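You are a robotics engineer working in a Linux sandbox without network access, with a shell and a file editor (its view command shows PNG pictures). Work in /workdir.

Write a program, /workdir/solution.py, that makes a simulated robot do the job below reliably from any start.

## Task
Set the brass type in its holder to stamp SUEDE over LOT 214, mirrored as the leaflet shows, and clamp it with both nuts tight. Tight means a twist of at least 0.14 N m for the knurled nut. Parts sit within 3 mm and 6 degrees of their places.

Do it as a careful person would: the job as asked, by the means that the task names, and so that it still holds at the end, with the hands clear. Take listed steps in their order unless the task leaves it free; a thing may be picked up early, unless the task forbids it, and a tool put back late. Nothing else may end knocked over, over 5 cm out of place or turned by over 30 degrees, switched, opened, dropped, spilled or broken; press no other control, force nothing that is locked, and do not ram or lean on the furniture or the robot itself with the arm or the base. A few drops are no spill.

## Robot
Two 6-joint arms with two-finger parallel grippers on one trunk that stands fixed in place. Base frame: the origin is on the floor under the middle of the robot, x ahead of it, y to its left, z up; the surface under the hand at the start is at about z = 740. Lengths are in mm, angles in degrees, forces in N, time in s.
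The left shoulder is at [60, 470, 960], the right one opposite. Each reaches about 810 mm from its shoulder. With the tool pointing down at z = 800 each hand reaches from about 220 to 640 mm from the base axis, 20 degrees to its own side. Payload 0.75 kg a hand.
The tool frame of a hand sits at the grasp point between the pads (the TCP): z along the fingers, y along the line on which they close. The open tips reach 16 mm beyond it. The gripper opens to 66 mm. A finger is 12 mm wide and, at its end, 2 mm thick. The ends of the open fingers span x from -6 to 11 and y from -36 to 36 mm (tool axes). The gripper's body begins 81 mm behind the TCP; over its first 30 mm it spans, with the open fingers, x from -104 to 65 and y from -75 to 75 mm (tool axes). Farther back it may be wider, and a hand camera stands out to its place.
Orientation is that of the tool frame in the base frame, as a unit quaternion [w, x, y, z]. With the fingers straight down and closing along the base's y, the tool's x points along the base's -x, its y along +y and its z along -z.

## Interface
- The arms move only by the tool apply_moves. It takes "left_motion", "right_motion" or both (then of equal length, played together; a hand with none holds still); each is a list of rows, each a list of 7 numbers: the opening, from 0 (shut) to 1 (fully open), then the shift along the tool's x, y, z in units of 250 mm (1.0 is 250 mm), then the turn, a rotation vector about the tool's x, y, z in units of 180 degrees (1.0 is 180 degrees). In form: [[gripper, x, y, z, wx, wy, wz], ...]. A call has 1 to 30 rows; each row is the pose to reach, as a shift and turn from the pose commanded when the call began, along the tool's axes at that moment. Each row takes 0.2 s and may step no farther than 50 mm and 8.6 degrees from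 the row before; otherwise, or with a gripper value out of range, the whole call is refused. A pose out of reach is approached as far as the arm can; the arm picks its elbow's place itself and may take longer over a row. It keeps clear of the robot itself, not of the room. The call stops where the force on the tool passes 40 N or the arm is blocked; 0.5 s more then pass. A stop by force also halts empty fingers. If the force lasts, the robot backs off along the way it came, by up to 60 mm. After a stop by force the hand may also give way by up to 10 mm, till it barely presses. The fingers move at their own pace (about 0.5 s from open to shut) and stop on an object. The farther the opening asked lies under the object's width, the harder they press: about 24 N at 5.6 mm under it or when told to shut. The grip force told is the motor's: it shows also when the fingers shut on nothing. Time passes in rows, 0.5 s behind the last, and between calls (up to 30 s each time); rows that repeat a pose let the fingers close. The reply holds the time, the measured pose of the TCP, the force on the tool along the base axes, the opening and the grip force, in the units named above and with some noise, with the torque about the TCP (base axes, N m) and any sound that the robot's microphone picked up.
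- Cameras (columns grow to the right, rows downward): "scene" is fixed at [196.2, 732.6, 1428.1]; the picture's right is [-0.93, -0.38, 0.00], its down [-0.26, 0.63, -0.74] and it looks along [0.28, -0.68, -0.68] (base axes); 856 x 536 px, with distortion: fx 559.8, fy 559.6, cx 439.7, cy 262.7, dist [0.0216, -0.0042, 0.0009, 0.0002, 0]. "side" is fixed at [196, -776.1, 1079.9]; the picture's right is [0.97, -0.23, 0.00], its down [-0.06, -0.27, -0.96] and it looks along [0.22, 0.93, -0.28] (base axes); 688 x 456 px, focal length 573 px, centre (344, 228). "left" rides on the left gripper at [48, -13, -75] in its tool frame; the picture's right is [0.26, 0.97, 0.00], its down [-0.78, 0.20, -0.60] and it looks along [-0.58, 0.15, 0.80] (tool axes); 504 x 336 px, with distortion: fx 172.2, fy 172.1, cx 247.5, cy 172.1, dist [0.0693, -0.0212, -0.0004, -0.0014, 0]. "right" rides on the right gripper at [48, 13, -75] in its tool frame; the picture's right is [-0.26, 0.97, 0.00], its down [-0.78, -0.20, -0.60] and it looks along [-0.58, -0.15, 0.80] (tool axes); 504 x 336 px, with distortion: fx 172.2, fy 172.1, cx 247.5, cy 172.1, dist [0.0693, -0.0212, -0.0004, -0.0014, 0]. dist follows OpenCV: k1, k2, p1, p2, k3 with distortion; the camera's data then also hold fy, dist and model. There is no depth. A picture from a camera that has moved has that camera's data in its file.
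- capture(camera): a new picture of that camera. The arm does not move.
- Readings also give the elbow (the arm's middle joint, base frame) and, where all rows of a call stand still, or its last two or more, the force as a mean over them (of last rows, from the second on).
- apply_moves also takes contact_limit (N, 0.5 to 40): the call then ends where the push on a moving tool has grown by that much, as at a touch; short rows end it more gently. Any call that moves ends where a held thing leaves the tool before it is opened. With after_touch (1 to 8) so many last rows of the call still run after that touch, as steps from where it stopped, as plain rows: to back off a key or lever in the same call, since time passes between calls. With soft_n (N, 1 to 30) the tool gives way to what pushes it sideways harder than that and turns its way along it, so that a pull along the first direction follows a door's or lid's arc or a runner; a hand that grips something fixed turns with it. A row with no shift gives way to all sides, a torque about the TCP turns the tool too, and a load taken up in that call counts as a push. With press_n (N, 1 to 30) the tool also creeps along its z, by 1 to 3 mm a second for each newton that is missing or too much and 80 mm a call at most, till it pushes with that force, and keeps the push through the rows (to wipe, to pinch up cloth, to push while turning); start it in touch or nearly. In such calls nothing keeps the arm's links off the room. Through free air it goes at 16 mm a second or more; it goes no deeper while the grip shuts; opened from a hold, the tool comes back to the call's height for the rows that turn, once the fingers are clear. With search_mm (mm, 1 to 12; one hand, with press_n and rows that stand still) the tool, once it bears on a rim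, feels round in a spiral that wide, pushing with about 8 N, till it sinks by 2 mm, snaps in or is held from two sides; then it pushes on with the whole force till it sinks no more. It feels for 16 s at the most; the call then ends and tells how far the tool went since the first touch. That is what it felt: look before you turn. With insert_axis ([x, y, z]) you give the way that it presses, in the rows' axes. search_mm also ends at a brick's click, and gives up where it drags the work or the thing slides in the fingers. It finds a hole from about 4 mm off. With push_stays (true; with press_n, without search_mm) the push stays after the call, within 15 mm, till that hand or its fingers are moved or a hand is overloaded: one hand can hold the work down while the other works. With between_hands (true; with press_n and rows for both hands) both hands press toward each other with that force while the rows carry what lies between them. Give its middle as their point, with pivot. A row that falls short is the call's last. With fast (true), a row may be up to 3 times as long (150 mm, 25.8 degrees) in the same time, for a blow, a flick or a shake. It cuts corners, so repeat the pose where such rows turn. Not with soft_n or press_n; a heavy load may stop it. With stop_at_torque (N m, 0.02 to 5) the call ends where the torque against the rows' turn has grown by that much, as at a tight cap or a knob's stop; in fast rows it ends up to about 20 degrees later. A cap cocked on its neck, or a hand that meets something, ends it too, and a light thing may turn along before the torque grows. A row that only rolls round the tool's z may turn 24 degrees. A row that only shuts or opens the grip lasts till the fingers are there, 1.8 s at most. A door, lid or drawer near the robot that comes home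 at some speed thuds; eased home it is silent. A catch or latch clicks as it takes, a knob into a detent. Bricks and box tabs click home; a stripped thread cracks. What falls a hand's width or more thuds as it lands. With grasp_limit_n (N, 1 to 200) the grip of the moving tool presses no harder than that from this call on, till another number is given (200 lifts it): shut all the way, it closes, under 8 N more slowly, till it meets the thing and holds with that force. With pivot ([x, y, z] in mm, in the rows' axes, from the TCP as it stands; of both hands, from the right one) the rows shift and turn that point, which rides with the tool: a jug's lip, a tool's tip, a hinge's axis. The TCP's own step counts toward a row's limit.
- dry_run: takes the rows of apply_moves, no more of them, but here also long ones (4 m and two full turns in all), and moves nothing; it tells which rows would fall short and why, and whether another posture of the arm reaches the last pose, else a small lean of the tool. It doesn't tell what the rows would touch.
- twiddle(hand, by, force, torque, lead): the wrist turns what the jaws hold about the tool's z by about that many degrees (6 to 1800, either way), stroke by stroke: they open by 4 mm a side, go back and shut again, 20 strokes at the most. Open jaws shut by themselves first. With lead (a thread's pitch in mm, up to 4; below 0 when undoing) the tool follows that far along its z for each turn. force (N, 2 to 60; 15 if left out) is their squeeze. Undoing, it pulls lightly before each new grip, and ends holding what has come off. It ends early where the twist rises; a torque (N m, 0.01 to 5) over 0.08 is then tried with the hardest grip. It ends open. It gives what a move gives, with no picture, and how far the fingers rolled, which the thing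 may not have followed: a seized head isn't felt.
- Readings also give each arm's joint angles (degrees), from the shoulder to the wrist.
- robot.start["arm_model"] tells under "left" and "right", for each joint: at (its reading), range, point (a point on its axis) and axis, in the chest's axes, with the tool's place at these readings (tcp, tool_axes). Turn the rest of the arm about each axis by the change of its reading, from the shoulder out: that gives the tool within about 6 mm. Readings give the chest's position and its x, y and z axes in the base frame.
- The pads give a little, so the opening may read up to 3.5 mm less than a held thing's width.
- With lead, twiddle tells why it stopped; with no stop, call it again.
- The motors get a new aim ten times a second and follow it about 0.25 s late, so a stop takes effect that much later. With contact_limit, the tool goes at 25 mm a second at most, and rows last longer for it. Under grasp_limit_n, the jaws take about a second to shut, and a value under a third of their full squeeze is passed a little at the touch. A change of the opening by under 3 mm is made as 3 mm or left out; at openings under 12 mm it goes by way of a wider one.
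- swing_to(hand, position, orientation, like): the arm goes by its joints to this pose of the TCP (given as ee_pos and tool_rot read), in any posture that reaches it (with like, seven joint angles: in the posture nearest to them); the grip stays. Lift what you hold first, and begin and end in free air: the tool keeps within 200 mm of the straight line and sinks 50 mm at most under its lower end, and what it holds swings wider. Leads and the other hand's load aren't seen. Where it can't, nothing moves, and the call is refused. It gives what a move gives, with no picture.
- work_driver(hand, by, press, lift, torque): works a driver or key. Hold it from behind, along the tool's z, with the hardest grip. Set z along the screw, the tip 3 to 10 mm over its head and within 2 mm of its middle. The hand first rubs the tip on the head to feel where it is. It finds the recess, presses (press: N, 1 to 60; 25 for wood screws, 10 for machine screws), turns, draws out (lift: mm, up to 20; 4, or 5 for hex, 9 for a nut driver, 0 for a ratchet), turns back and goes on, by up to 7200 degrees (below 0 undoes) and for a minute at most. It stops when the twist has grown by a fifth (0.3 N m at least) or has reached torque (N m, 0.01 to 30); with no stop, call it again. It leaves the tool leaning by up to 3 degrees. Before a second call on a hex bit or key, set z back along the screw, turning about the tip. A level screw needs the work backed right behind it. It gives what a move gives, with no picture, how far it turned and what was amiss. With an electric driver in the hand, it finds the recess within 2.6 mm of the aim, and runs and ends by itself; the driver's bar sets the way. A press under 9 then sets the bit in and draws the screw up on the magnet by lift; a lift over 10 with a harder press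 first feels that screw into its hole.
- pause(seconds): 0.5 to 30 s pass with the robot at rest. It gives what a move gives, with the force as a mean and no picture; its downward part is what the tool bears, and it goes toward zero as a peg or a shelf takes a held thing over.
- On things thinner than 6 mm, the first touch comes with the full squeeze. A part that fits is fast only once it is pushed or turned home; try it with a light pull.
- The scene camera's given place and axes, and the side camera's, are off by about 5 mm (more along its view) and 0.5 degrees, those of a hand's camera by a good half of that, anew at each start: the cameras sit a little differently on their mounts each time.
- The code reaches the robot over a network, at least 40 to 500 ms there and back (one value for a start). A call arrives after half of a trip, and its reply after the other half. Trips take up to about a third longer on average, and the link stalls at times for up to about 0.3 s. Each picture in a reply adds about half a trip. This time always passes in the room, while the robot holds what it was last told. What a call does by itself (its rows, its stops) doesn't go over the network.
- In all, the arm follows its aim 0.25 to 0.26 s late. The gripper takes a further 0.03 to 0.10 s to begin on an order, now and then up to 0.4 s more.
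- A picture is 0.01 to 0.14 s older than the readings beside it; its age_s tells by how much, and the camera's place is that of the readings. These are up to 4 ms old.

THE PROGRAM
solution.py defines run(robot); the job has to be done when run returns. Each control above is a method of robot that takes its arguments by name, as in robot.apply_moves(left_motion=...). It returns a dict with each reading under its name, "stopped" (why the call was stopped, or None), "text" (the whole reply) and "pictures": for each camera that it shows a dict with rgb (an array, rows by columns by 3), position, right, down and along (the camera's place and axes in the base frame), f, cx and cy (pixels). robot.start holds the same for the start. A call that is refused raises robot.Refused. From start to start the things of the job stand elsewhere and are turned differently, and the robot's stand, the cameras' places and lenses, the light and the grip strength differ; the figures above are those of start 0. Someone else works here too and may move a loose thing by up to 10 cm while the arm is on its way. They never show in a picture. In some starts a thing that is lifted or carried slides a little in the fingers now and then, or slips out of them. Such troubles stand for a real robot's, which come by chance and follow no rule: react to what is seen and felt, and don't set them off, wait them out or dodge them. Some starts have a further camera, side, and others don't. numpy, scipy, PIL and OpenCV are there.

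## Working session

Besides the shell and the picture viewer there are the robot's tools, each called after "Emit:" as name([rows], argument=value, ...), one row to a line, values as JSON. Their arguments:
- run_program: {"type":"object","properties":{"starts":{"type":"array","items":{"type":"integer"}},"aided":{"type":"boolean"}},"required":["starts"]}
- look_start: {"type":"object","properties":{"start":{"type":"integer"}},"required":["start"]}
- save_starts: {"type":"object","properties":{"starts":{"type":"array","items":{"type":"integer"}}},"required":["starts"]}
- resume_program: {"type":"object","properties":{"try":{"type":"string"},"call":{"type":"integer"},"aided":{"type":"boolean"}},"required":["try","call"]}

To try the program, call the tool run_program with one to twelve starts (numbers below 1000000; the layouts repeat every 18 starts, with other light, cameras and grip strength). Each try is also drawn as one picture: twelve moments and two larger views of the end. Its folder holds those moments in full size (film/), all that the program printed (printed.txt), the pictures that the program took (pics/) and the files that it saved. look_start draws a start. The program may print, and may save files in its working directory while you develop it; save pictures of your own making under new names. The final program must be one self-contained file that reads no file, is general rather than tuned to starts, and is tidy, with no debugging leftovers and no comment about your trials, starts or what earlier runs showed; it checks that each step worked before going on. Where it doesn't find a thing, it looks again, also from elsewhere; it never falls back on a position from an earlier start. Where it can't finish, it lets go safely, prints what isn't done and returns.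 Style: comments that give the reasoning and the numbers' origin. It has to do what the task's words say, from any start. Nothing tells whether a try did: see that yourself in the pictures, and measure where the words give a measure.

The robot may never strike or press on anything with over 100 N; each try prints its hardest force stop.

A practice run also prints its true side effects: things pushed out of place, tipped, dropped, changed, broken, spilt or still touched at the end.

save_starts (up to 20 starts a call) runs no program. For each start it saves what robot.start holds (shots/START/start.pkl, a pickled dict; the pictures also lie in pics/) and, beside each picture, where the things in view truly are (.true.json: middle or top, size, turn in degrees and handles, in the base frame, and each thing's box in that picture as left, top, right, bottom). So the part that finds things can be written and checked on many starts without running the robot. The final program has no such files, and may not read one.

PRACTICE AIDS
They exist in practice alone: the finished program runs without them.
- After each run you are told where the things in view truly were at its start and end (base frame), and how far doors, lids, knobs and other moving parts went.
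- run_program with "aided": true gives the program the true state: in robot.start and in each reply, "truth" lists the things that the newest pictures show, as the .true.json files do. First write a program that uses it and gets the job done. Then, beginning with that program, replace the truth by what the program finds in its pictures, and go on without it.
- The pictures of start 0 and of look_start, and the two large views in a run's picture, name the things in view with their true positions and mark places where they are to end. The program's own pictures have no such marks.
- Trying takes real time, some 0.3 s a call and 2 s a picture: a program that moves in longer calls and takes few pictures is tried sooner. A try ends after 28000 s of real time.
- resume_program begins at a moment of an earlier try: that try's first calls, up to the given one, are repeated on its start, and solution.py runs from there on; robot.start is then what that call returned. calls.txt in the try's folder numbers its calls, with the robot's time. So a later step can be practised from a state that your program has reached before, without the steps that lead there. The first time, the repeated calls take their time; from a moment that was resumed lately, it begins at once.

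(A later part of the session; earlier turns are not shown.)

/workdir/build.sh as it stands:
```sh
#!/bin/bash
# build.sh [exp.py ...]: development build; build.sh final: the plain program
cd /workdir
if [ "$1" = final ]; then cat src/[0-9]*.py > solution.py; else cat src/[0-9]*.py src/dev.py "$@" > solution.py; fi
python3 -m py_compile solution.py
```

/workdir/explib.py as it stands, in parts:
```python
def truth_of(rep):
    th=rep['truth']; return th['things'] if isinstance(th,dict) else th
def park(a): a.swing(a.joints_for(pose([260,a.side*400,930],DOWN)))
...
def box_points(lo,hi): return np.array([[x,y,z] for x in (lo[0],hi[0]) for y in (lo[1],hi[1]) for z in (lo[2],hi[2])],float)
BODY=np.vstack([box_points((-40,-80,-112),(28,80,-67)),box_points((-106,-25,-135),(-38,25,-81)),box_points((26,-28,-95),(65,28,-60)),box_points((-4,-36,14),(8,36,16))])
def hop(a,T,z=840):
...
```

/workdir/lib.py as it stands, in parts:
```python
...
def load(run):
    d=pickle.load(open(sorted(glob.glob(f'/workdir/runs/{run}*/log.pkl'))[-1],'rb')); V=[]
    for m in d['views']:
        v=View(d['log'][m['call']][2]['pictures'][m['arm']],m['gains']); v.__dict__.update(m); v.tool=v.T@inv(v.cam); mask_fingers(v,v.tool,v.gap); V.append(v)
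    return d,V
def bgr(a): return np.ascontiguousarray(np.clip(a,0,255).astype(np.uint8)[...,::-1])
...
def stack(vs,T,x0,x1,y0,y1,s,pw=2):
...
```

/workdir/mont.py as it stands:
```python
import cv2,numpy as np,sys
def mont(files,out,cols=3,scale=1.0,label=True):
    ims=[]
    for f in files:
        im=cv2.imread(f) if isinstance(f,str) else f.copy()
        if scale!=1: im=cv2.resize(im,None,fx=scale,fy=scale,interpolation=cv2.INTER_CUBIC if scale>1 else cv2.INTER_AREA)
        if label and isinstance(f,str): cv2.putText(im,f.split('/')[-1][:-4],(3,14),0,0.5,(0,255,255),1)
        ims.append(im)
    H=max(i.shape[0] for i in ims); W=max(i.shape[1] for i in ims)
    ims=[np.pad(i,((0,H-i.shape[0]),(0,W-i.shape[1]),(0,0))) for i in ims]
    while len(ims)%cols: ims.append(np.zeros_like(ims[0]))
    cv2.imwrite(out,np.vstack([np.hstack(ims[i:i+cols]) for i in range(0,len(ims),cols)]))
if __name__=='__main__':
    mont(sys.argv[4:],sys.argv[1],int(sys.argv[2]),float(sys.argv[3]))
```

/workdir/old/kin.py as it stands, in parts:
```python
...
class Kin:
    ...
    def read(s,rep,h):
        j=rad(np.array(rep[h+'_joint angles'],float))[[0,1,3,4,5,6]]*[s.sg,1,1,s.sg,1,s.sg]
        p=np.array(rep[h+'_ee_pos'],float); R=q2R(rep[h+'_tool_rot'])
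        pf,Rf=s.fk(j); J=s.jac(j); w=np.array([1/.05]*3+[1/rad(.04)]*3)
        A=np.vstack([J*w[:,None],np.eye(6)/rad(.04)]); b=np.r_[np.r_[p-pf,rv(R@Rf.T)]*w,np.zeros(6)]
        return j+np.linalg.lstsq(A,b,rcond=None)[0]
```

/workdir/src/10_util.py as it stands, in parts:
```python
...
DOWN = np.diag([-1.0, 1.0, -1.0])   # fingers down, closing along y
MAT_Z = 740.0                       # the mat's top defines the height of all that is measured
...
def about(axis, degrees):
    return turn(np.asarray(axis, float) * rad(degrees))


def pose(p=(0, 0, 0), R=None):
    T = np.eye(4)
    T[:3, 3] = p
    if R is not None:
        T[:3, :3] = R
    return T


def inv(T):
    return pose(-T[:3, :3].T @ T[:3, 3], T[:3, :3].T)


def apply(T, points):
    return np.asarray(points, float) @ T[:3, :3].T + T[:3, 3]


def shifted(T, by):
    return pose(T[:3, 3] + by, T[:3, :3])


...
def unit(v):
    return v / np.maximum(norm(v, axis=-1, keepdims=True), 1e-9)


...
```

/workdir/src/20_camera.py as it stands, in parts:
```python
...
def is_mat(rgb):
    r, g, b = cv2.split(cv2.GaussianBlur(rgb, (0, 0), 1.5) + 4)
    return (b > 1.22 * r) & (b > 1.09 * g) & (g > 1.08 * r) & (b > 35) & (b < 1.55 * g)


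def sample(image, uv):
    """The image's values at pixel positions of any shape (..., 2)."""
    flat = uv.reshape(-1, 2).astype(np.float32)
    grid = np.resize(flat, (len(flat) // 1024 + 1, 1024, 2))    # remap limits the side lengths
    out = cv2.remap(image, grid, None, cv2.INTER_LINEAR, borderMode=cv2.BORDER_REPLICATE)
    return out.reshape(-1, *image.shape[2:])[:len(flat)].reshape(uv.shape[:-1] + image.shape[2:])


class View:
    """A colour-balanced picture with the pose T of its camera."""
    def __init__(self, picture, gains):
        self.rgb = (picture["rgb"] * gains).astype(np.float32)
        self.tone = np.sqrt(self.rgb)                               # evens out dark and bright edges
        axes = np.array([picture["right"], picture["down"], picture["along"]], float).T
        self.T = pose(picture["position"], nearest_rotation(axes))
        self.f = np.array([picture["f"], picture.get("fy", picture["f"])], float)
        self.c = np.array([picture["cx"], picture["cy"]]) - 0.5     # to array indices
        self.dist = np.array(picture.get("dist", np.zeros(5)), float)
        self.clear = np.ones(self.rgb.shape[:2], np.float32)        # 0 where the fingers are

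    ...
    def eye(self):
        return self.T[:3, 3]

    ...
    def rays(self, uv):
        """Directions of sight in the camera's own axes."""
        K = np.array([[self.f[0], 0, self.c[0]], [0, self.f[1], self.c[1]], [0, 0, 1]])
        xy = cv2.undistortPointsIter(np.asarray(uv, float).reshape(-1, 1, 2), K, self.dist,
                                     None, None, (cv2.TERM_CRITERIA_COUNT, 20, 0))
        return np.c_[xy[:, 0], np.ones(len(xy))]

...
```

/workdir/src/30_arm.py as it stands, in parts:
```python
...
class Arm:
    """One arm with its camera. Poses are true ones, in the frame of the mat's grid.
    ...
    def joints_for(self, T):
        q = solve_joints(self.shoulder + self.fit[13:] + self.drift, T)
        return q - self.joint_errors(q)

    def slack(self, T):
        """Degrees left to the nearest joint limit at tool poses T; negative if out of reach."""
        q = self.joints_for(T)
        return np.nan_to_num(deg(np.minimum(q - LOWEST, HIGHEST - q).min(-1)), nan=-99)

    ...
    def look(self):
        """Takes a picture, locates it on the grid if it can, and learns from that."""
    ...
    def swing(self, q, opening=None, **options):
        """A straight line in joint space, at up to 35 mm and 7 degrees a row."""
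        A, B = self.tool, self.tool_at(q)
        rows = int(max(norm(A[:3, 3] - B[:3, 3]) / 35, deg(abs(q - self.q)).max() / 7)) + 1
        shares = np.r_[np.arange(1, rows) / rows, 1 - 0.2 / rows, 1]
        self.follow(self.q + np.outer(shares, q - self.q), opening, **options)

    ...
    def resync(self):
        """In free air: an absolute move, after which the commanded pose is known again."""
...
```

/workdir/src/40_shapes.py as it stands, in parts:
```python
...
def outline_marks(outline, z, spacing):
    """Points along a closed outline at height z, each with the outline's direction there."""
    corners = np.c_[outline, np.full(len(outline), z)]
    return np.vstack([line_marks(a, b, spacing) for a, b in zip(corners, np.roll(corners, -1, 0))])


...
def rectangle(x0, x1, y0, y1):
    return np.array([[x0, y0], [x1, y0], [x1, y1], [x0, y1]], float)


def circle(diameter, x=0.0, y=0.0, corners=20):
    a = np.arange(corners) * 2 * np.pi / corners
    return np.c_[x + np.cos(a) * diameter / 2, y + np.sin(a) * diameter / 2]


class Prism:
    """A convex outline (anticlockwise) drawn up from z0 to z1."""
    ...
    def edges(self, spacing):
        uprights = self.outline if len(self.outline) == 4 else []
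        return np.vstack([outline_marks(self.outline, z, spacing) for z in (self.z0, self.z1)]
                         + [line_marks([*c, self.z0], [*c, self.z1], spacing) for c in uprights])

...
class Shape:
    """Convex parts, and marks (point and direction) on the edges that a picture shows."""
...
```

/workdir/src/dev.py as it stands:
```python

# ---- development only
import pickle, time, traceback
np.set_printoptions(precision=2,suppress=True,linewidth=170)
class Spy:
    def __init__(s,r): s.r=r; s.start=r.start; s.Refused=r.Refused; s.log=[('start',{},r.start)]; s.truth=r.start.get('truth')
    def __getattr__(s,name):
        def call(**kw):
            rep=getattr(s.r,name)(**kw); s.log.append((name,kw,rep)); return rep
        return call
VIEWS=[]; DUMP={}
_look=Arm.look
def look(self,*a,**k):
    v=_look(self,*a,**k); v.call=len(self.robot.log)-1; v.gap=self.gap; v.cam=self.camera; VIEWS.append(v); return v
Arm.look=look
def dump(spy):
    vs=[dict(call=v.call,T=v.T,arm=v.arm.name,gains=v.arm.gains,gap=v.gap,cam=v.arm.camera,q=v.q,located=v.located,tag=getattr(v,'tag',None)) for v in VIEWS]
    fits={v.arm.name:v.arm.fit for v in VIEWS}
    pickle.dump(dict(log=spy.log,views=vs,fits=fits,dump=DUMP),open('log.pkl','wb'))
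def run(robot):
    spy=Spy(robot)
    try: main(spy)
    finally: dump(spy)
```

View /workdir/v/a.png

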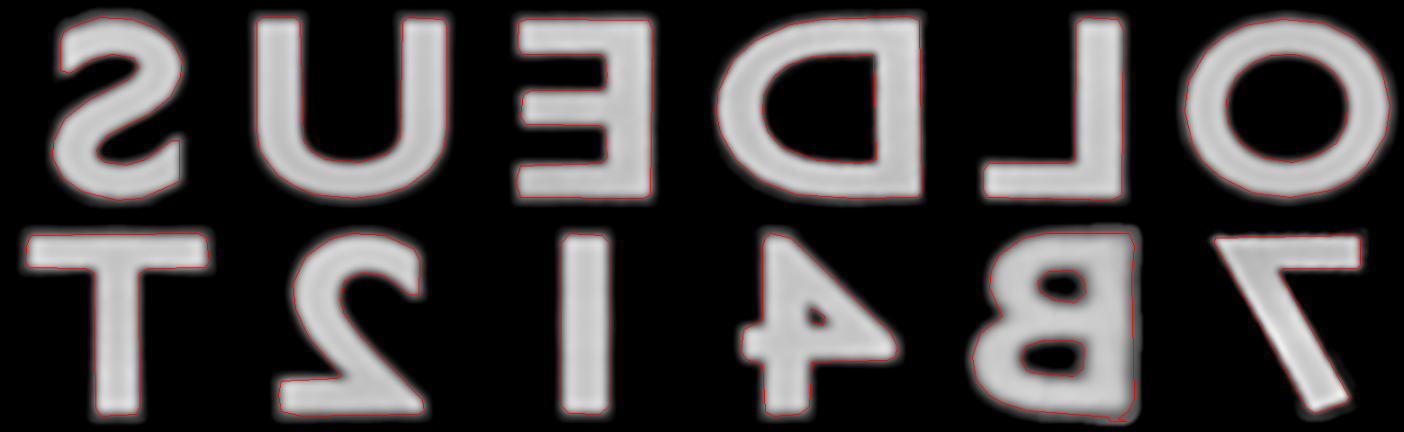

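```bash
cd /workdir
cat >> src/40_shapes.py <<'E'


def box(x0, x1, y0, y1, z0, z1):
    return Prism(rectangle(x0, x1, y0, y1), z0, z1)


# Each sort's width (mm) and its mirrored glyph, traced from close pictures: outlines in tenths
# of a mm about the middle of the face, holes after a "/". B and 7 are spares, known only so
# that they are not taken for something else.
SORTS = {
    "S": (20, "-13,67 -41,56 -42,26 -19,36 -4,40 12,37 16,30 8,21 -21,6 -39,-8 -47,-25 -48,-37 "
              "-40,-52 -25,-62 0,-68 18,-67 46,-54 46,-22 21,-38 7,-42 -9,-40 -15,-32 -7,-20 "
              "24,-4 40,9 47,23 48,35 41,49 28,59 11,66"),
    "U": (22, "-70,67 -70,-17 -68,-32 -55,-50 -28,-64 0,-67 28,-64 55,-50 68,-32 70,-17 70,67 "
              "38,67 37,-21 28,-34 0,-40 -28,-34 -37,-21 -38,67"),
    "E": (19, "49,67 -49,67 -49,40 15,40 15,13 -47,13 -47,-12 15,-12 15,-41 -50,-41 -50,-67 49,-67"),
    "D": (22, "75,67 3,67 -22,62 -48,50 -64,36 -75,11 -75,-11 -62,-38 -43,-54 -17,-64 10,-67 75,-67"
              "/41,40 -4,39 -26,31 -41,12 -41,-12 -26,-30 -2,-39 41,-41"),
    "L": (15, "51,67 17,67 17,-41 -52,-41 -52,-67 51,-67"),
    "O": (18, "0,67 -30,62 -54,48 -70,26 -76,0 -70,-26 -54,-48 -30,-62 0,-67 30,-62 54,-48 70,-26 "
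              "76,0 70,26 54,48 30,62/0,41 -23,35 -40,20 -46,0 -40,-20 -23,-35 0,-41 23,-35 40,-20 "
              "46,0 40,20 23,35"),
    "T": (16, "-67,67 -67,41 -17,41 -17,-67 17,-67 17,41 67,41 67,67"),
    "2": (15, "50,54 24,66 1,67 -15,63 -34,50 -43,30 -41,11 -31,-10 -6,-41 -53,-41 -53,-67 55,-67 "
              "55,-58 8,-10 -5,7 -8,18 -5,32 8,38 24,36 50,19"),
    "1": (12, "-18,67 -18,-67 18,-67 18,67"),
    "4": (17, "-41,67 -41,0 -57,-2 -57,-27 -41,-28 -41,-67 -6,-67 -6,-28 58,-27 58,-11 -23,67"
              "/-7,14 7,-1 -7,-1"),
    "B": (21, "57,67 -5,67 -22,64 -40,51 -46,35 -38,8 -54,-7 -59,-26 -52,-48 -36,-60 -12,-67 57,-67"
              "/24,-12 -12,-12 -24,-26 -15,-39 24,-41/24,40 -3,40 -12,28 -2,15 24,14"),
    "7": (15, "-54,67 -54,59 17,-67 47,-56 -8,41 54,41 54,67"),
}
GLYPHS = {name: [np.array([p.split(",") for p in loop.split()], float) / 10
                 for loop in outlines.split("/")] for name, (_, outlines) in SORTS.items()}
WIDTH = {"spacer": 9, **{name: width for name, (width, _) in SORTS.items()}}

# All further sizes were measured in pictures located on the grid.
BODY, FOOT, FOOT_HEIGHT, FACE = 16.0, 22.0, 7.8, 12.6       # FACE: glyph over a type's middle
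NUT, NUT_HEIGHT = 22.0, 9.0
BAR_WIDTH, BAR_HEIGHT, STUD_X, STUD_HEIGHT = 20.6, 5.0, 82.0, 14.0
HOLDER_TOP, POCKET_END, POCKET_DEPTH, ROW_Y = MAT_Z + 24, 51.5, 8.0, 19.25
BOARD_TOP = MAT_Z + 10


def piece_shape(width, bottom, top, glyph=()):
    """A body on a wider foot, x along the row. Bevels make it look 0.2 mm smaller all round."""
    x, body, foot, step = width / 2 - 0.2, BODY / 2 - 0.2, FOOT / 2 - 0.2, bottom + FOOT_HEIGHT
    parts = [box(-x, x, -foot, foot, bottom, step), box(-x, x, -body, body, step, top)]
    marks = np.vstack([part.edges(1.8) for part in parts])
    marks = marks[(abs(marks[:, 2] - step) > 0.01) | (abs(marks[:, 1]) > body - 0.01)]
    return Shape(parts, [marks] + [outline_marks(loop, top, 0.9) for loop in glyph])


def nut_shape():
    disc = Prism(circle(NUT - 0.4), -NUT_HEIGHT / 2, NUT_HEIGHT / 2)
    return Shape([disc], [disc.edges(1.8)] + [outline_marks(circle(6.2), z, 1) for z in (disc.z0, disc.z1)])


def bar_shape():
    bar = box(-95, 95, -BAR_WIDTH / 2, BAR_WIDTH / 2, -BAR_HEIGHT / 2, BAR_HEIGHT / 2)
    return Shape([bar], [bar.edges(4)] + [outline_marks(circle(7, x), bar.z1, 1) for x in (-STUD_X, STUD_X)])


def holder_shape():
    """Origin on top, between the studs; the red stripe lies toward -y."""
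    block = box(-98, 98, -45.7, 39.5, MAT_Z - HOLDER_TOP, 0)
    studs = [Prism(circle(5.6, x, corners=12), 0, STUD_HEIGHT) for x in (-STUD_X, STUD_X)]
    marks = [outline_marks(block.outline, 0, 4), outline_marks(rectangle(-40, 40, -42.7, -35.7), 0.3, 1.5)]
    marks += [outline_marks(rectangle(-POCKET_END, POCKET_END, y - 11.75, y + 11.75), 0, 4)
              for y in (-ROW_Y, ROW_Y)]
    return Shape([block] + studs, marks + [outline_marks(stud.outline, stud.z1, 2) for stud in studs])


SHAPES = {name: piece_shape(WIDTH[name], -13, FACE, GLYPHS[name]) for name in SORTS}
SHAPES.update(spacer=piece_shape(9, -10, 9.8), nut=nut_shape(), bar=bar_shape(), holder=holder_shape())
BLANKS = {width: piece_shape(width, -13, FACE) for width in (12, 15, 17, 19, 22)}


class Thing:
    """A shape at a pose. A type whose glyph has not been read yet is named "type"."""

    def __init__(self, name, T, shape=None, score=1.0):
        self.name, self.T, self.shape, self.score = name, T, shape or SHAPES[name], score

    @property
    def at(self):
        return self.T[:3, 3]

    @property
    def corners(self):
        return apply(self.T, self.shape.corners)

    def distance(self, points):
        return self.shape.distance(apply(inv(self.T), points))
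E
cat > exp4.py <<'E'
def main(robot):
    arms=[Arm(robot,'left'),Arm(robot,'right')]; L,R=arms
    th=truth_of(robot.start); DUMP['truth']=th
    ys=[]
    for a in arms:
        v=View(robot.start['pictures'][a.name],a.gains); d=v.rays(np.argwhere(is_mat(v.rgb))[::20,::-1])@v.T[:3,:3].T
        d=d[unit(d)[:,2]<-.4]; ys.append(v.eye[1]+d[:,1]*(MAT_Z-v.eye[2])/d[:,2])
    lo,hi=np.percentile(np.concatenate(ys),[1,99]); ymid=(lo+hi)/2; print('mat',lo,hi,ymid)
    for a in arms: a.resync()
    park(R)
    for a in arms:
        s=a.side
        if s<0: a.fit[13:15]=L.fit[13:15]
        for x,dy,z,yw,fwd in [(340,330,890,0,0),(390,300,880,25,25),(420,250,870,100,0),(350,190,880,-20,0),(400,150,890,-35,25),(410,140,870,-90,10),(330,40,880,20,0),(400,30,900,0,25),(440,320,870,-150,0)]:
            T=pose([x,ymid+s*dy,z],about(Z,yw*s)@about(Y,-fwd)@DOWN)
            for k in range(12):
                if a.slack(T)>1: break
                T=shifted(T,15*unit(a.shoulder*[1,1,0]-T[:3,3]*[1,1,0]))
            else: print('skip',a.name,yw); continue
            a.swing(a.joints_for(T),ease=False); v=a.look()
        print(a.name,len(a.sightings),a.fit[13:])
        T=pose([540,ymid+s*340,880],about(Y,-25)@DOWN)
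        if a.slack(T)>0: a.swing(a.joints_for(T),ease=False); a.look()
        park(a)
    off=np.r_[(L.fit[13:15]+R.fit[13:15])/2,0]; DUMP['off']=off
    bar=[t for t in th if t['name']=='clamp bar'][0]
    for t in th:
        if not (t['tilt'] or t['name']=='spacer block'): continue
        c=np.array(t['centre'],float)+off; a=L if c[1]>0 else R; zlow=800
        for yw in range(-160,180,80):
            for ln in (15,30):
                Rm=about(Z,yw)@DOWN@about(Y,-ln)
                if (Rm@X)[2]>0: Rm=about(Z,yw)@DOWN@about(Y,ln)
                C=pose([0,0,zlow],Rm)@a.camera
                d=C[:3,:3]@[0,-.4,1]; hit=C[:3,3]+d*(c[2]-C[2,3])/d[2]
                for back in (0,20,40,60):
                    T=pose(np.r_[c[:2]-hit[:2]+back*unit(a.shoulder[:2]*[1,.6]-c[:2]),zlow],Rm); P=apply(T,BODYP)
                    if a.slack(T)<1 or a.slack(pose([*T[:2,3],830],Rm))<0: continue
                    if ((P[:,0]>bar['centre'][0]+off[0]+15+(P[:,2]-760)*.15)&(abs(P[:,1]-bar['centre'][1]-off[1])<270)).any(): continue
                    break
                else: continue
                hop(a,T,830); v=a.look(); v.tag=(t['name'],c); break
        hop(a,pose([260,a.side*400,930],DOWN))
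E
sed -i 's/^BODY=np.vstack/BODYP=np.vstack/' explib.py; ./build.sh explib.py exp4.py
```

```text
(no output)
```

Emit:
run_program(starts=[17,1,5,8,13,12], aided=true)

```text
start 17: the program ran to its end; ended at 163 s after 84 calls; force stops 0; side effects: none; picture: runs/012_start17/film.png
truly, at the start (base frame, mm): type holder middle [501.0, 83.0, 759.0], turned 92.0 degrees; brass type middle [421.0, -212.0, 753.0], turned -98.0 degrees; brass type middle [623.0, 258.0, 756.0], turned -142.0 degrees; brass type middle [444.0, -150.0, 753.0], turned -114.0 degrees; brass type middle [422.0, 343.0, 753.0], turned 55.0 degrees; brass type middle [530.0, 373.0, 763.0], turned 89.0 degrees; brass type middle [581.0, -44.0, 753.0], turned 170.0 degrees; brass type middle [388.0, 58.0, 753.0], turned 156.0 degrees; brass type middle [416.0, -73.0, 753.0], turned -92.0 degrees; spacer block middle [567.0, 433.0, 760.0], turned -104.0 degrees; brass type middle [579.0, 94.0, 753.0], turned -14.0 degrees; brass type middle [485.0, -56.0, 753.0], turned 88.0 degrees; brass type middle [594.0, -283.0, 763.0], turned 156.0 degrees; clamp bar middle [657.0, 73.0, 758.0], turned -93.0 degrees; knurled nut middle [712.0, 344.0, 744.0], turned -157.0 degrees; knurled nut middle [402.0, -154.0, 744.0], turned 98.0 degrees
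truly, at the end (base frame, mm): type holder middle [501.0, 83.0, 759.0], turned 92.0 degrees; brass type middle [421.0, -212.0, 753.0], turned -98.0 degrees; brass type middle [623.0, 258.0, 756.0], turned -142.0 degrees; brass type middle [444.0, -150.0, 753.0], turned -114.0 degrees; brass type middle [422.0, 343.0, 753.0], turned 55.0 degrees; brass type middle [530.0, 373.0, 763.0], turned 89.0 degrees; brass type middle [581.0, -44.0, 753.0], turned 170.0 degrees; brass type middle [388.0, 58.0, 753.0], turned 156.0 degrees; brass type middle [416.0, -73.0, 753.0], turned -92.0 degrees; spacer block middle [567.0, 433.0, 760.0], turned -104.0 degrees; brass type middle [579.0, 94.0, 753.0], turned -14.0 degrees; brass type middle [485.0, -56.0, 753.0], turned 88.0 degrees; brass type middle [594.0, -283.0, 763.0], turned 156.0 degrees; clamp bar middle [657.0, 73.0, 758.0], turned -93.0 degrees; knurled nut middle [712.0, 344.0, 744.0], turned -157.0 degrees; knurled nut middle [402.0, -154.0, 744.0], turned 98.0 degrees
mat -284.20225446807746 422.86360317676326 69.3306743543429
left 9 [-20.01 -20.2   -0.59]
right 8 [-20.45 -16.64  -0.33]

start 1: the program ran to its end; ended at 183 s after 85 calls; force stops 0; side effects: none; picture: runs/012_start1/film.png
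truly, at the start (base frame, mm): type holder middle [413.0, 146.0, 759.0], turned 159.0 degrees; brass type middle [568.0, -106.0, 753.0], turned -123.0 degrees; brass type middle [350.0, 294.0, 753.0], turned -82.0 degrees; brass type middle [375.0, -48.0, 753.0], turned 168.0 degrees; brass type middle [445.0, 261.0, 753.0], turned 60.0 degrees; brass type middle [467.0, -14.0, 763.0], turned 96.0 degrees; brass type middle [418.0, -17.0, 763.0], turned 76.0 degrees; brass type middle [662.0, 388.0, 753.0], turned -100.0 degrees; brass type middle [549.0, 19.0, 748.0], turned 2.0 degrees; spacer block middle [581.0, 354.0, 750.0], turned -103.0 degrees; brass type middle [417.0, 539.0, 748.0], turned 150.0 degrees; brass type middle [568.0, -32.0, 753.0], turned -7.0 degrees; brass type middle [553.0, 307.0, 753.0], turned -31.0 degrees; clamp bar middle [576.0, 160.0, 758.0], turned -84.0 degrees; knurled nut middle [367.0, 413.0, 744.0], turned -78.0 degrees; knurled nut middle [351.0, -139.0, 744.0], turned 171.0 degrees
truly, at the end (base frame, mm): type holder middle [413.0, 146.0, 759.0], turned 159.0 degrees; brass type middle [568.0, -106.0, 753.0], turned -123.0 degrees; brass type middle [350.0, 294.0, 753.0], turned -82.0 degrees; brass type middle [375.0, -48.0, 753.0], turned 168.0 degrees; brass type middle [445.0, 261.0, 753.0], turned 60.0 degrees; brass type middle [467.0, -14.0, 763.0], turned 96.0 degrees; brass type middle [418.0, -17.0, 763.0], turned 76.0 degrees; brass type middle [662.0, 388.0, 753.0], turned -100.0 degrees; brass type middle [549.0, 19.0, 748.0], turned 2.0 degrees; spacer block middle [581.0, 354.0, 750.0], turned -103.0 degrees; brass type middle [417.0, 539.0, 748.0], turned 150.0 degrees; brass type middle [568.0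, -32.0, 753.0], turned -7.0 degrees; brass type middle [553.0, 307.0, 753.0], turned -31.0 degrees; clamp bar middle [576.0, 160.0, 758.0], turned -84.0 degrees; knurled nut middle [367.0, 413.0, 744.0], turned -78.0 degrees; knurled nut middle [351.0, -139.0, 744.0], turned 171.0 degrees
mat -195.73946702376676 521.1090562697862 162.68479462300968
left 9 [-22.88 -22.9   -0.21]
right 6 [-17.24 -18.46  -0.9 ]

start 5: the program ran to its end; ended at 164 s after 80 calls; force stops 0; side effects: none; picture: runs/012_start5/film.png
truly, at the start (base frame, mm): type holder middle [490.0, 15.0, 759.0], turned -89.0 degrees; brass type middle [356.0, -193.0, 753.0], turned 36.0 degrees; brass type middle [382.0, 117.0, 753.0], turned -136.0 degrees; brass type middle [487.0, -373.0, 750.0], turned 158.0 degrees; brass type middle [646.0, 319.0, 753.0], turned 124.0 degrees; brass type middle [335.0, 186.0, 753.0], turned 106.0 degrees; brass type middle [442.0, -176.0, 763.0], turned 153.0 degrees; brass type middle [452.0, 196.0, 763.0], turned -104.0 degrees; brass type middle [363.0, 71.0, 753.0], turned -174.0 degrees; spacer block middle [439.0, 357.0, 760.0], turned -102.0 degrees; brass type middle [361.0, 321.0, 753.0], turned -54.0 degrees; brass type middle [605.0, -229.0, 753.0], turned 36.0 degrees; brass type middle [417.0, -35.0, 753.0], turned 153.0 degrees; clamp bar middle [591.0, 34.0, 758.0], turned -84.0 degrees; knurled nut middle [603.0, 242.0, 744.0], turned 145.0 degrees; knurled nut middle [580.0, -165.0, 744.0], turned 101.0 degrees
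truly, at the end (base frame, mm): type holder middle [490.0, 15.0, 759.0], turned -89.0 degrees; brass type middle [356.0, -193.0, 753.0], turned 36.0 degrees; brass type middle [382.0, 117.0, 753.0], turned -136.0 degrees; brass type middle [487.0, -373.0, 750.0], turned 158.0 degrees; brass type middle [646.0, 319.0, 753.0], turned 124.0 degrees; brass type middle [335.0, 186.0, 753.0], turned 106.0 degrees; brass type middle [442.0, -176.0, 763.0], turned 153.0 degrees; brass type middle [452.0, 196.0, 763.0], turned -104.0 degrees; brass type middle [363.0, 71.0, 753.0], turned -174.0 degrees; spacer block middle [439.0, 357.0, 760.0], turned -102.0 degrees; brass type middle [361.0, 321.0, 753.0], turned -54.0 degrees; brass type middle [605.0, -229.0, 753.0], turned 36.0 degrees; brass type middle [417.0, -35.0, 753.0], turned 153.0 degrees; clamp bar middle [591.0, 34.0, 758.0], turned -84.0 degrees; knurled nut middle [603.0, 242.0, 744.0], turned 145.0 degrees; knurled nut middle [580.0, -165.0, 744.0], turned 101.0 degrees
mat -315.76665551284447 402.3301113782604 43.28172793270798
left 8 [-11.33 -15.66   0.52]
right 9 [-17.97 -19.32   1.72]

start 8: the program ran to its end; ended at 143 s after 69 calls; force stops 0; side effects: none; picture: runs/012_start8/film.png
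truly, at the start (base frame, mm): type holder middle [390.0, 48.0, 759.0], turned 1.0 degrees; brass type middle [616.0, -196.0, 753.0], turned 2.0 degrees; brass type middle [317.0, 451.0, 753.0], turned 171.0 degrees; brass type middle [295.0, 164.0, 753.0], turned 12.0 degrees; brass type middle [546.0, 303.0, 753.0], turned 44.0 degrees; brass type middle [306.0, 319.0, 753.0], turned -174.0 degrees; brass type middle [379.0, -230.0, 763.0], turned 109.0 degrees; brass type middle [444.0, 430.0, 753.0], turned -161.0 degrees; brass type middle [385.0, -75.0, 763.0], turned -135.0 degrees; spacer block middle [357.0, 227.0, 744.0], turned 143.0 degrees; brass type middle [306.0, 209.0, 753.0], turned 140.0 degrees; brass type middle [471.0, -43.0, 753.0], turned 126.0 degrees; brass type middle [466.0, -122.0, 753.0], turned 93.0 degrees; clamp bar middle [541.0, 89.0, 758.0], turned -95.0 degrees; knurled nut middle [351.0, 124.0, 744.0], turned 165.0 degrees; knurled nut middle [560.0, -224.0, 744.0], turned 68.0 degrees
truly, at the end (base frame, mm): type holder middle [390.0, 48.0, 759.0], turned 1.0 degrees; brass type middle [616.0, -196.0, 753.0], turned 2.0 degrees; brass type middle [317.0, 451.0, 753.0], turned 171.0 degrees; brass type middle [295.0, 164.0, 753.0], turned 12.0 degrees; brass type middle [546.0, 303.0, 753.0], turned 44.0 degrees; brass type middle [306.0, 319.0, 753.0], turned -174.0 degrees; brass type middle [379.0, -230.0, 763.0], turned 109.0 degrees; brass type middle [444.0, 430.0, 753.0], turned -161.0 degrees; brass type middle [385.0, -75.0, 763.0], turned -135.0 degrees; spacer block middle [357.0, 227.0, 744.0], turned 143.0 degrees; brass type middle [306.0, 209.0, 753.0], turned 140.0 degrees; brass type middle [471.0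, -43.0, 753.0], turned 126.0 degrees; brass type middle [466.0, -122.0, 753.0], turned 93.0 degrees; clamp bar middle [541.0, 89.0, 758.0], turned -95.0 degrees; knurled nut middle [351.0, 124.0, 744.0], turned 165.0 degrees; knurled nut middle [560.0, -224.0, 744.0], turned 68.0 degrees
mat -240.15628644883486 476.27737065878574 118.06054210497544
left 9 [-16.77  31.74  -0.48]
right 8 [-14.47  32.38  -2.83]

start 13: the program ran to its end; ended at 139 s after 63 calls; force stops 0; side effects: none; picture: runs/012_start13/film.png
truly, at the start (base frame, mm): type holder middle [422.0, 130.0, 759.0], turned -77.0 degrees; brass type middle [371.0, -57.0, 763.0], turned -47.0 degrees; brass type middle [523.0, 454.0, 753.0], turned 19.0 degrees; brass type middle [578.0, -172.0, 753.0], turned -32.0 degrees; brass type middle [505.0, 326.0, 753.0], turned -111.0 degrees; brass type middle [552.0, 405.0, 753.0], turned -11.0 degrees; brass type middle [541.0, -108.0, 753.0], turned -167.0 degrees; brass type middle [554.0, 315.0, 753.0], turned -153.0 degrees; brass type middle [522.0, 11.0, 753.0], turned 4.0 degrees; spacer block middle [336.0, 312.0, 750.0], turned 8.0 degrees; brass type middle [308.0, 154.0, 753.0], turned -144.0 degrees; brass type middle [322.0, -112.0, 753.0], turned -122.0 degrees; brass type middle [536.0, -42.0, 753.0], turned -155.0 degrees; clamp bar middle [545.0, 147.0, 758.0], turned -84.0 degrees; knurled nut middle [432.0, 488.0, 744.0], turned 148.0 degrees; knurled nut middle [489.0, -235.0, 744.0], turned -76.0 degrees
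truly, at the end (base frame, mm): type holder middle [422.0, 130.0, 759.0], turned -77.0 degrees; brass type middle [371.0, -57.0, 763.0], turned -47.0 degrees; brass type middle [523.0, 454.0, 753.0], turned 19.0 degrees; brass type middle [578.0, -172.0, 753.0], turned -32.0 degrees; brass type middle [505.0, 326.0, 753.0], turned -111.0 degrees; brass type middle [552.0, 405.0, 753.0], turned -11.0 degrees; brass type middle [541.0, -108.0, 753.0], turned -167.0 degrees; brass type middle [554.0, 315.0, 753.0], turned -153.0 degrees; brass type middle [522.0, 11.0, 753.0], turned 4.0 degrees; spacer block middle [336.0, 312.0, 750.0], turned 8.0 degrees; brass type middle [308.0, 154.0, 753.0], turned -144.0 degrees; brass type middle [322.0, -112.0, 753.0], turned -122.0 degrees; brass type middle [536.0, -42.0, 753.0], turned -155.0 degrees; clamp bar middle [545.0, 147.0, 758.0], turned -84.0 degrees; knurled nut middle [432.0, 488.0, 744.0], turned 148.0 degrees; knurled nut middle [489.0, -235.0, 744.0], turned -76.0 degrees
mat -237.78128593248258 499.5087015193348 130.8637077934261
left 6 [-21.98 -17.91   0.44]
right 8 [-22.86 -17.46   0.7 ]

start 12: the program ran to its end; ended at 196 s after 79 calls; force stops 0; side effects: none; picture: runs/012_start12/film.png
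truly, at the start (base frame, mm): type holder middle [478.0, 115.0, 759.0], turned -91.0 degrees; brass type middle [570.0, -53.0, 753.0], turned 106.0 degrees; brass type middle [401.0, 173.0, 753.0], turned -55.0 degrees; brass type middle [617.0, -50.0, 753.0], turned 33.0 degrees; brass type middle [625.0, 367.0, 753.0], turned 16.0 degrees; brass type middle [636.0, 417.0, 753.0], turned 53.0 degrees; brass type middle [338.0, -191.0, 753.0], turned -35.0 degrees; brass type middle [595.0, 287.0, 753.0], turned 126.0 degrees; brass type middle [357.0, -46.0, 753.0], turned 103.0 degrees; spacer block middle [396.0, 35.0, 750.0], turned -100.0 degrees; brass type middle [388.0, 231.0, 753.0], turned 24.0 degrees; brass type middle [547.0, -71.0, 746.0], turned -64.0 degrees; brass type middle [372.0, 114.0, 753.0], turned -107.0 degrees; clamp bar middle [569.0, 121.0, 758.0], turned -84.0 degrees; knurled nut middle [450.0, 359.0, 754.0], turned -66.0 degrees; knurled nut middle [574.0, -109.0, 744.0], turned 144.0 degrees
truly, at the end (base frame, mm): type holder middle [478.0, 115.0, 759.0], turned -91.0 degrees; brass type middle [570.0, -53.0, 753.0], turned 106.0 degrees; brass type middle [401.0, 173.0, 753.0], turned -55.0 degrees; brass type middle [617.0, -50.0, 753.0], turned 33.0 degrees; brass type middle [625.0, 367.0, 753.0], turned 16.0 degrees; brass type middle [636.0, 417.0, 753.0], turned 53.0 degrees; brass type middle [338.0, -191.0, 753.0], turned -35.0 degrees; brass type middle [595.0, 287.0, 753.0], turned 126.0 degrees; brass type middle [357.0, -46.0, 753.0], turned 103.0 degrees; spacer block middle [396.0, 35.0, 750.0], turned -100.0 degrees; brass type middle [388.0, 231.0, 753.0], turned 24.0 degrees; brass type middle [547.0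, -71.0, 746.0], turned -64.0 degrees; brass type middle [372.0, 114.0, 753.0], turned -107.0 degrees; clamp bar middle [569.0, 121.0, 758.0], turned -84.0 degrees; knurled nut middle [450.0, 359.0, 754.0], turned -66.0 degrees; knurled nut middle [574.0, -109.0, 744.0], turned 144.0 degrees
mat -254.30089720004028 487.0692703028224 116.38418655139107
left 8 [-22.73 -18.94  -0.2 ]
right 8 [-24.22 -20.1    1.03]
```

```bash
cd /workdir && cat > m11.py <<'E'
from lib import *
out=[]
for s in (17,1,5,8):
    d,V=load(f'012_start{s}'); V=[v for v in V if not v.tag]
    y=[t for t in d['dump']['truth'] if t['name']=='clamp bar'][0]['centre'][1]+d['dump']['off'][1]
    im=stack(V,pose([0,0,748]),200,860,y-480,y+480,1.35,8); out.append(np.ascontiguousarray(np.rot90(bgr(im))))
mont(out,'v/a.png',2,1)
E
python3 m11.py
```

```text
(no output)
```

View /workdir/v/a.png

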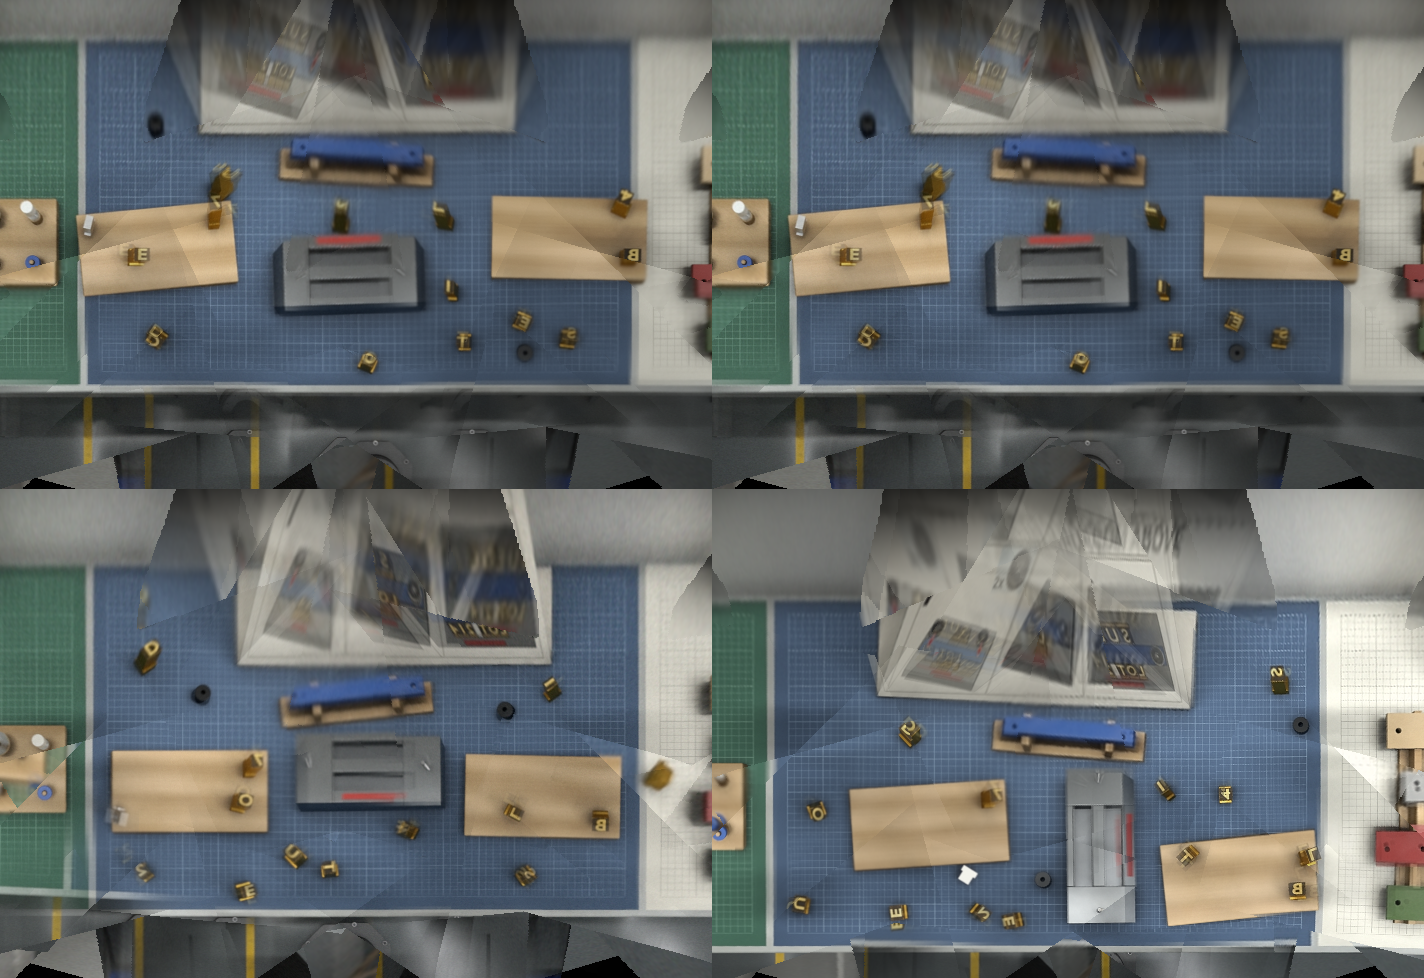

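```bash
cd /workdir && sed -i "s#runs/{run}\*/log.pkl#runs/{run}/log.pkl#" lib.py && python3 - <<'E'
s=open('/workdir/src/20_camera.py').read()
s=s.replace('''def sample(image, uv):''','''def ramp(value, none, full):
    return np.clip((value - none) / (full - none), 0, 1)


def colour_classes(rgb):
    """How much each pixel looks like each material (0 to 1); brightness counts from the mat's."""
    mat = is_mat(rgb)
    r, g, b = cv2.split(cv2.GaussianBlur(rgb, (0, 0), 0.6) + 6)
    light = r + g + b
    light /= np.median(light[mat]) if mat.sum() > 500 else 330
    yellow, tint = (g - b) / g, abs(b - r) / g
    gold = ramp(yellow, 0.3, 0.42) * ramp(r / g, 0.85, 0.95) * ramp(r / g, 1.7, 1.5)
    classes = dict(
        mat=mat, gold=gold, red=ramp(r / g, 1.5, 1.9), blue=ramp(b / g, 1.33, 1.45),
        brass=np.maximum(gold, ramp(light, 0.9, 0.7) * ramp(b / r, 1.15, 1.0)),
        black=ramp(light, 0.85, 0.6) * ramp(tint, 0.4, 0.25) * ramp(yellow, 0.2, 0.1),
        grey=ramp(light, 0.8, 1.1) * ramp(tint, 0.28, 0.16),
        wood=ramp(light, 0.9, 1.2) * ramp(yellow, 0.08, 0.14) * ramp(r / g, 1.03, 1.08))
    return {name: (255 * share).astype(np.uint8) for name, share in classes.items()}


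def sample(image, uv):''')
s=s.replace('''        axes = np.array([picture["right"]''','''        self.classes = colour_classes(self.rgb)
        axes = np.array([picture["right"]''')
open('/workdir/src/20_camera.py','w').write(s)
E
cat > m12.py <<'E'
from lib import *
out=[]
for s,i in ((17,3),(1,2),(5,12),(8,2),(13,11),(12,5)):
    d,V=load(f'012_start{s}'); v=V[i]; c=v.classes
    out+=[bgr(v.rgb[:230]),np.dstack([c['grey'],c['gold'],c['brass']])[:230],np.dstack([np.maximum(c['blue'],c['mat']//3),c['black'],np.maximum(c['wood']//2,c['red'])])[:230]]
mont(out,'v/a.png',3,.95)
E
python3 m12.py
```

```text
(no output)
```

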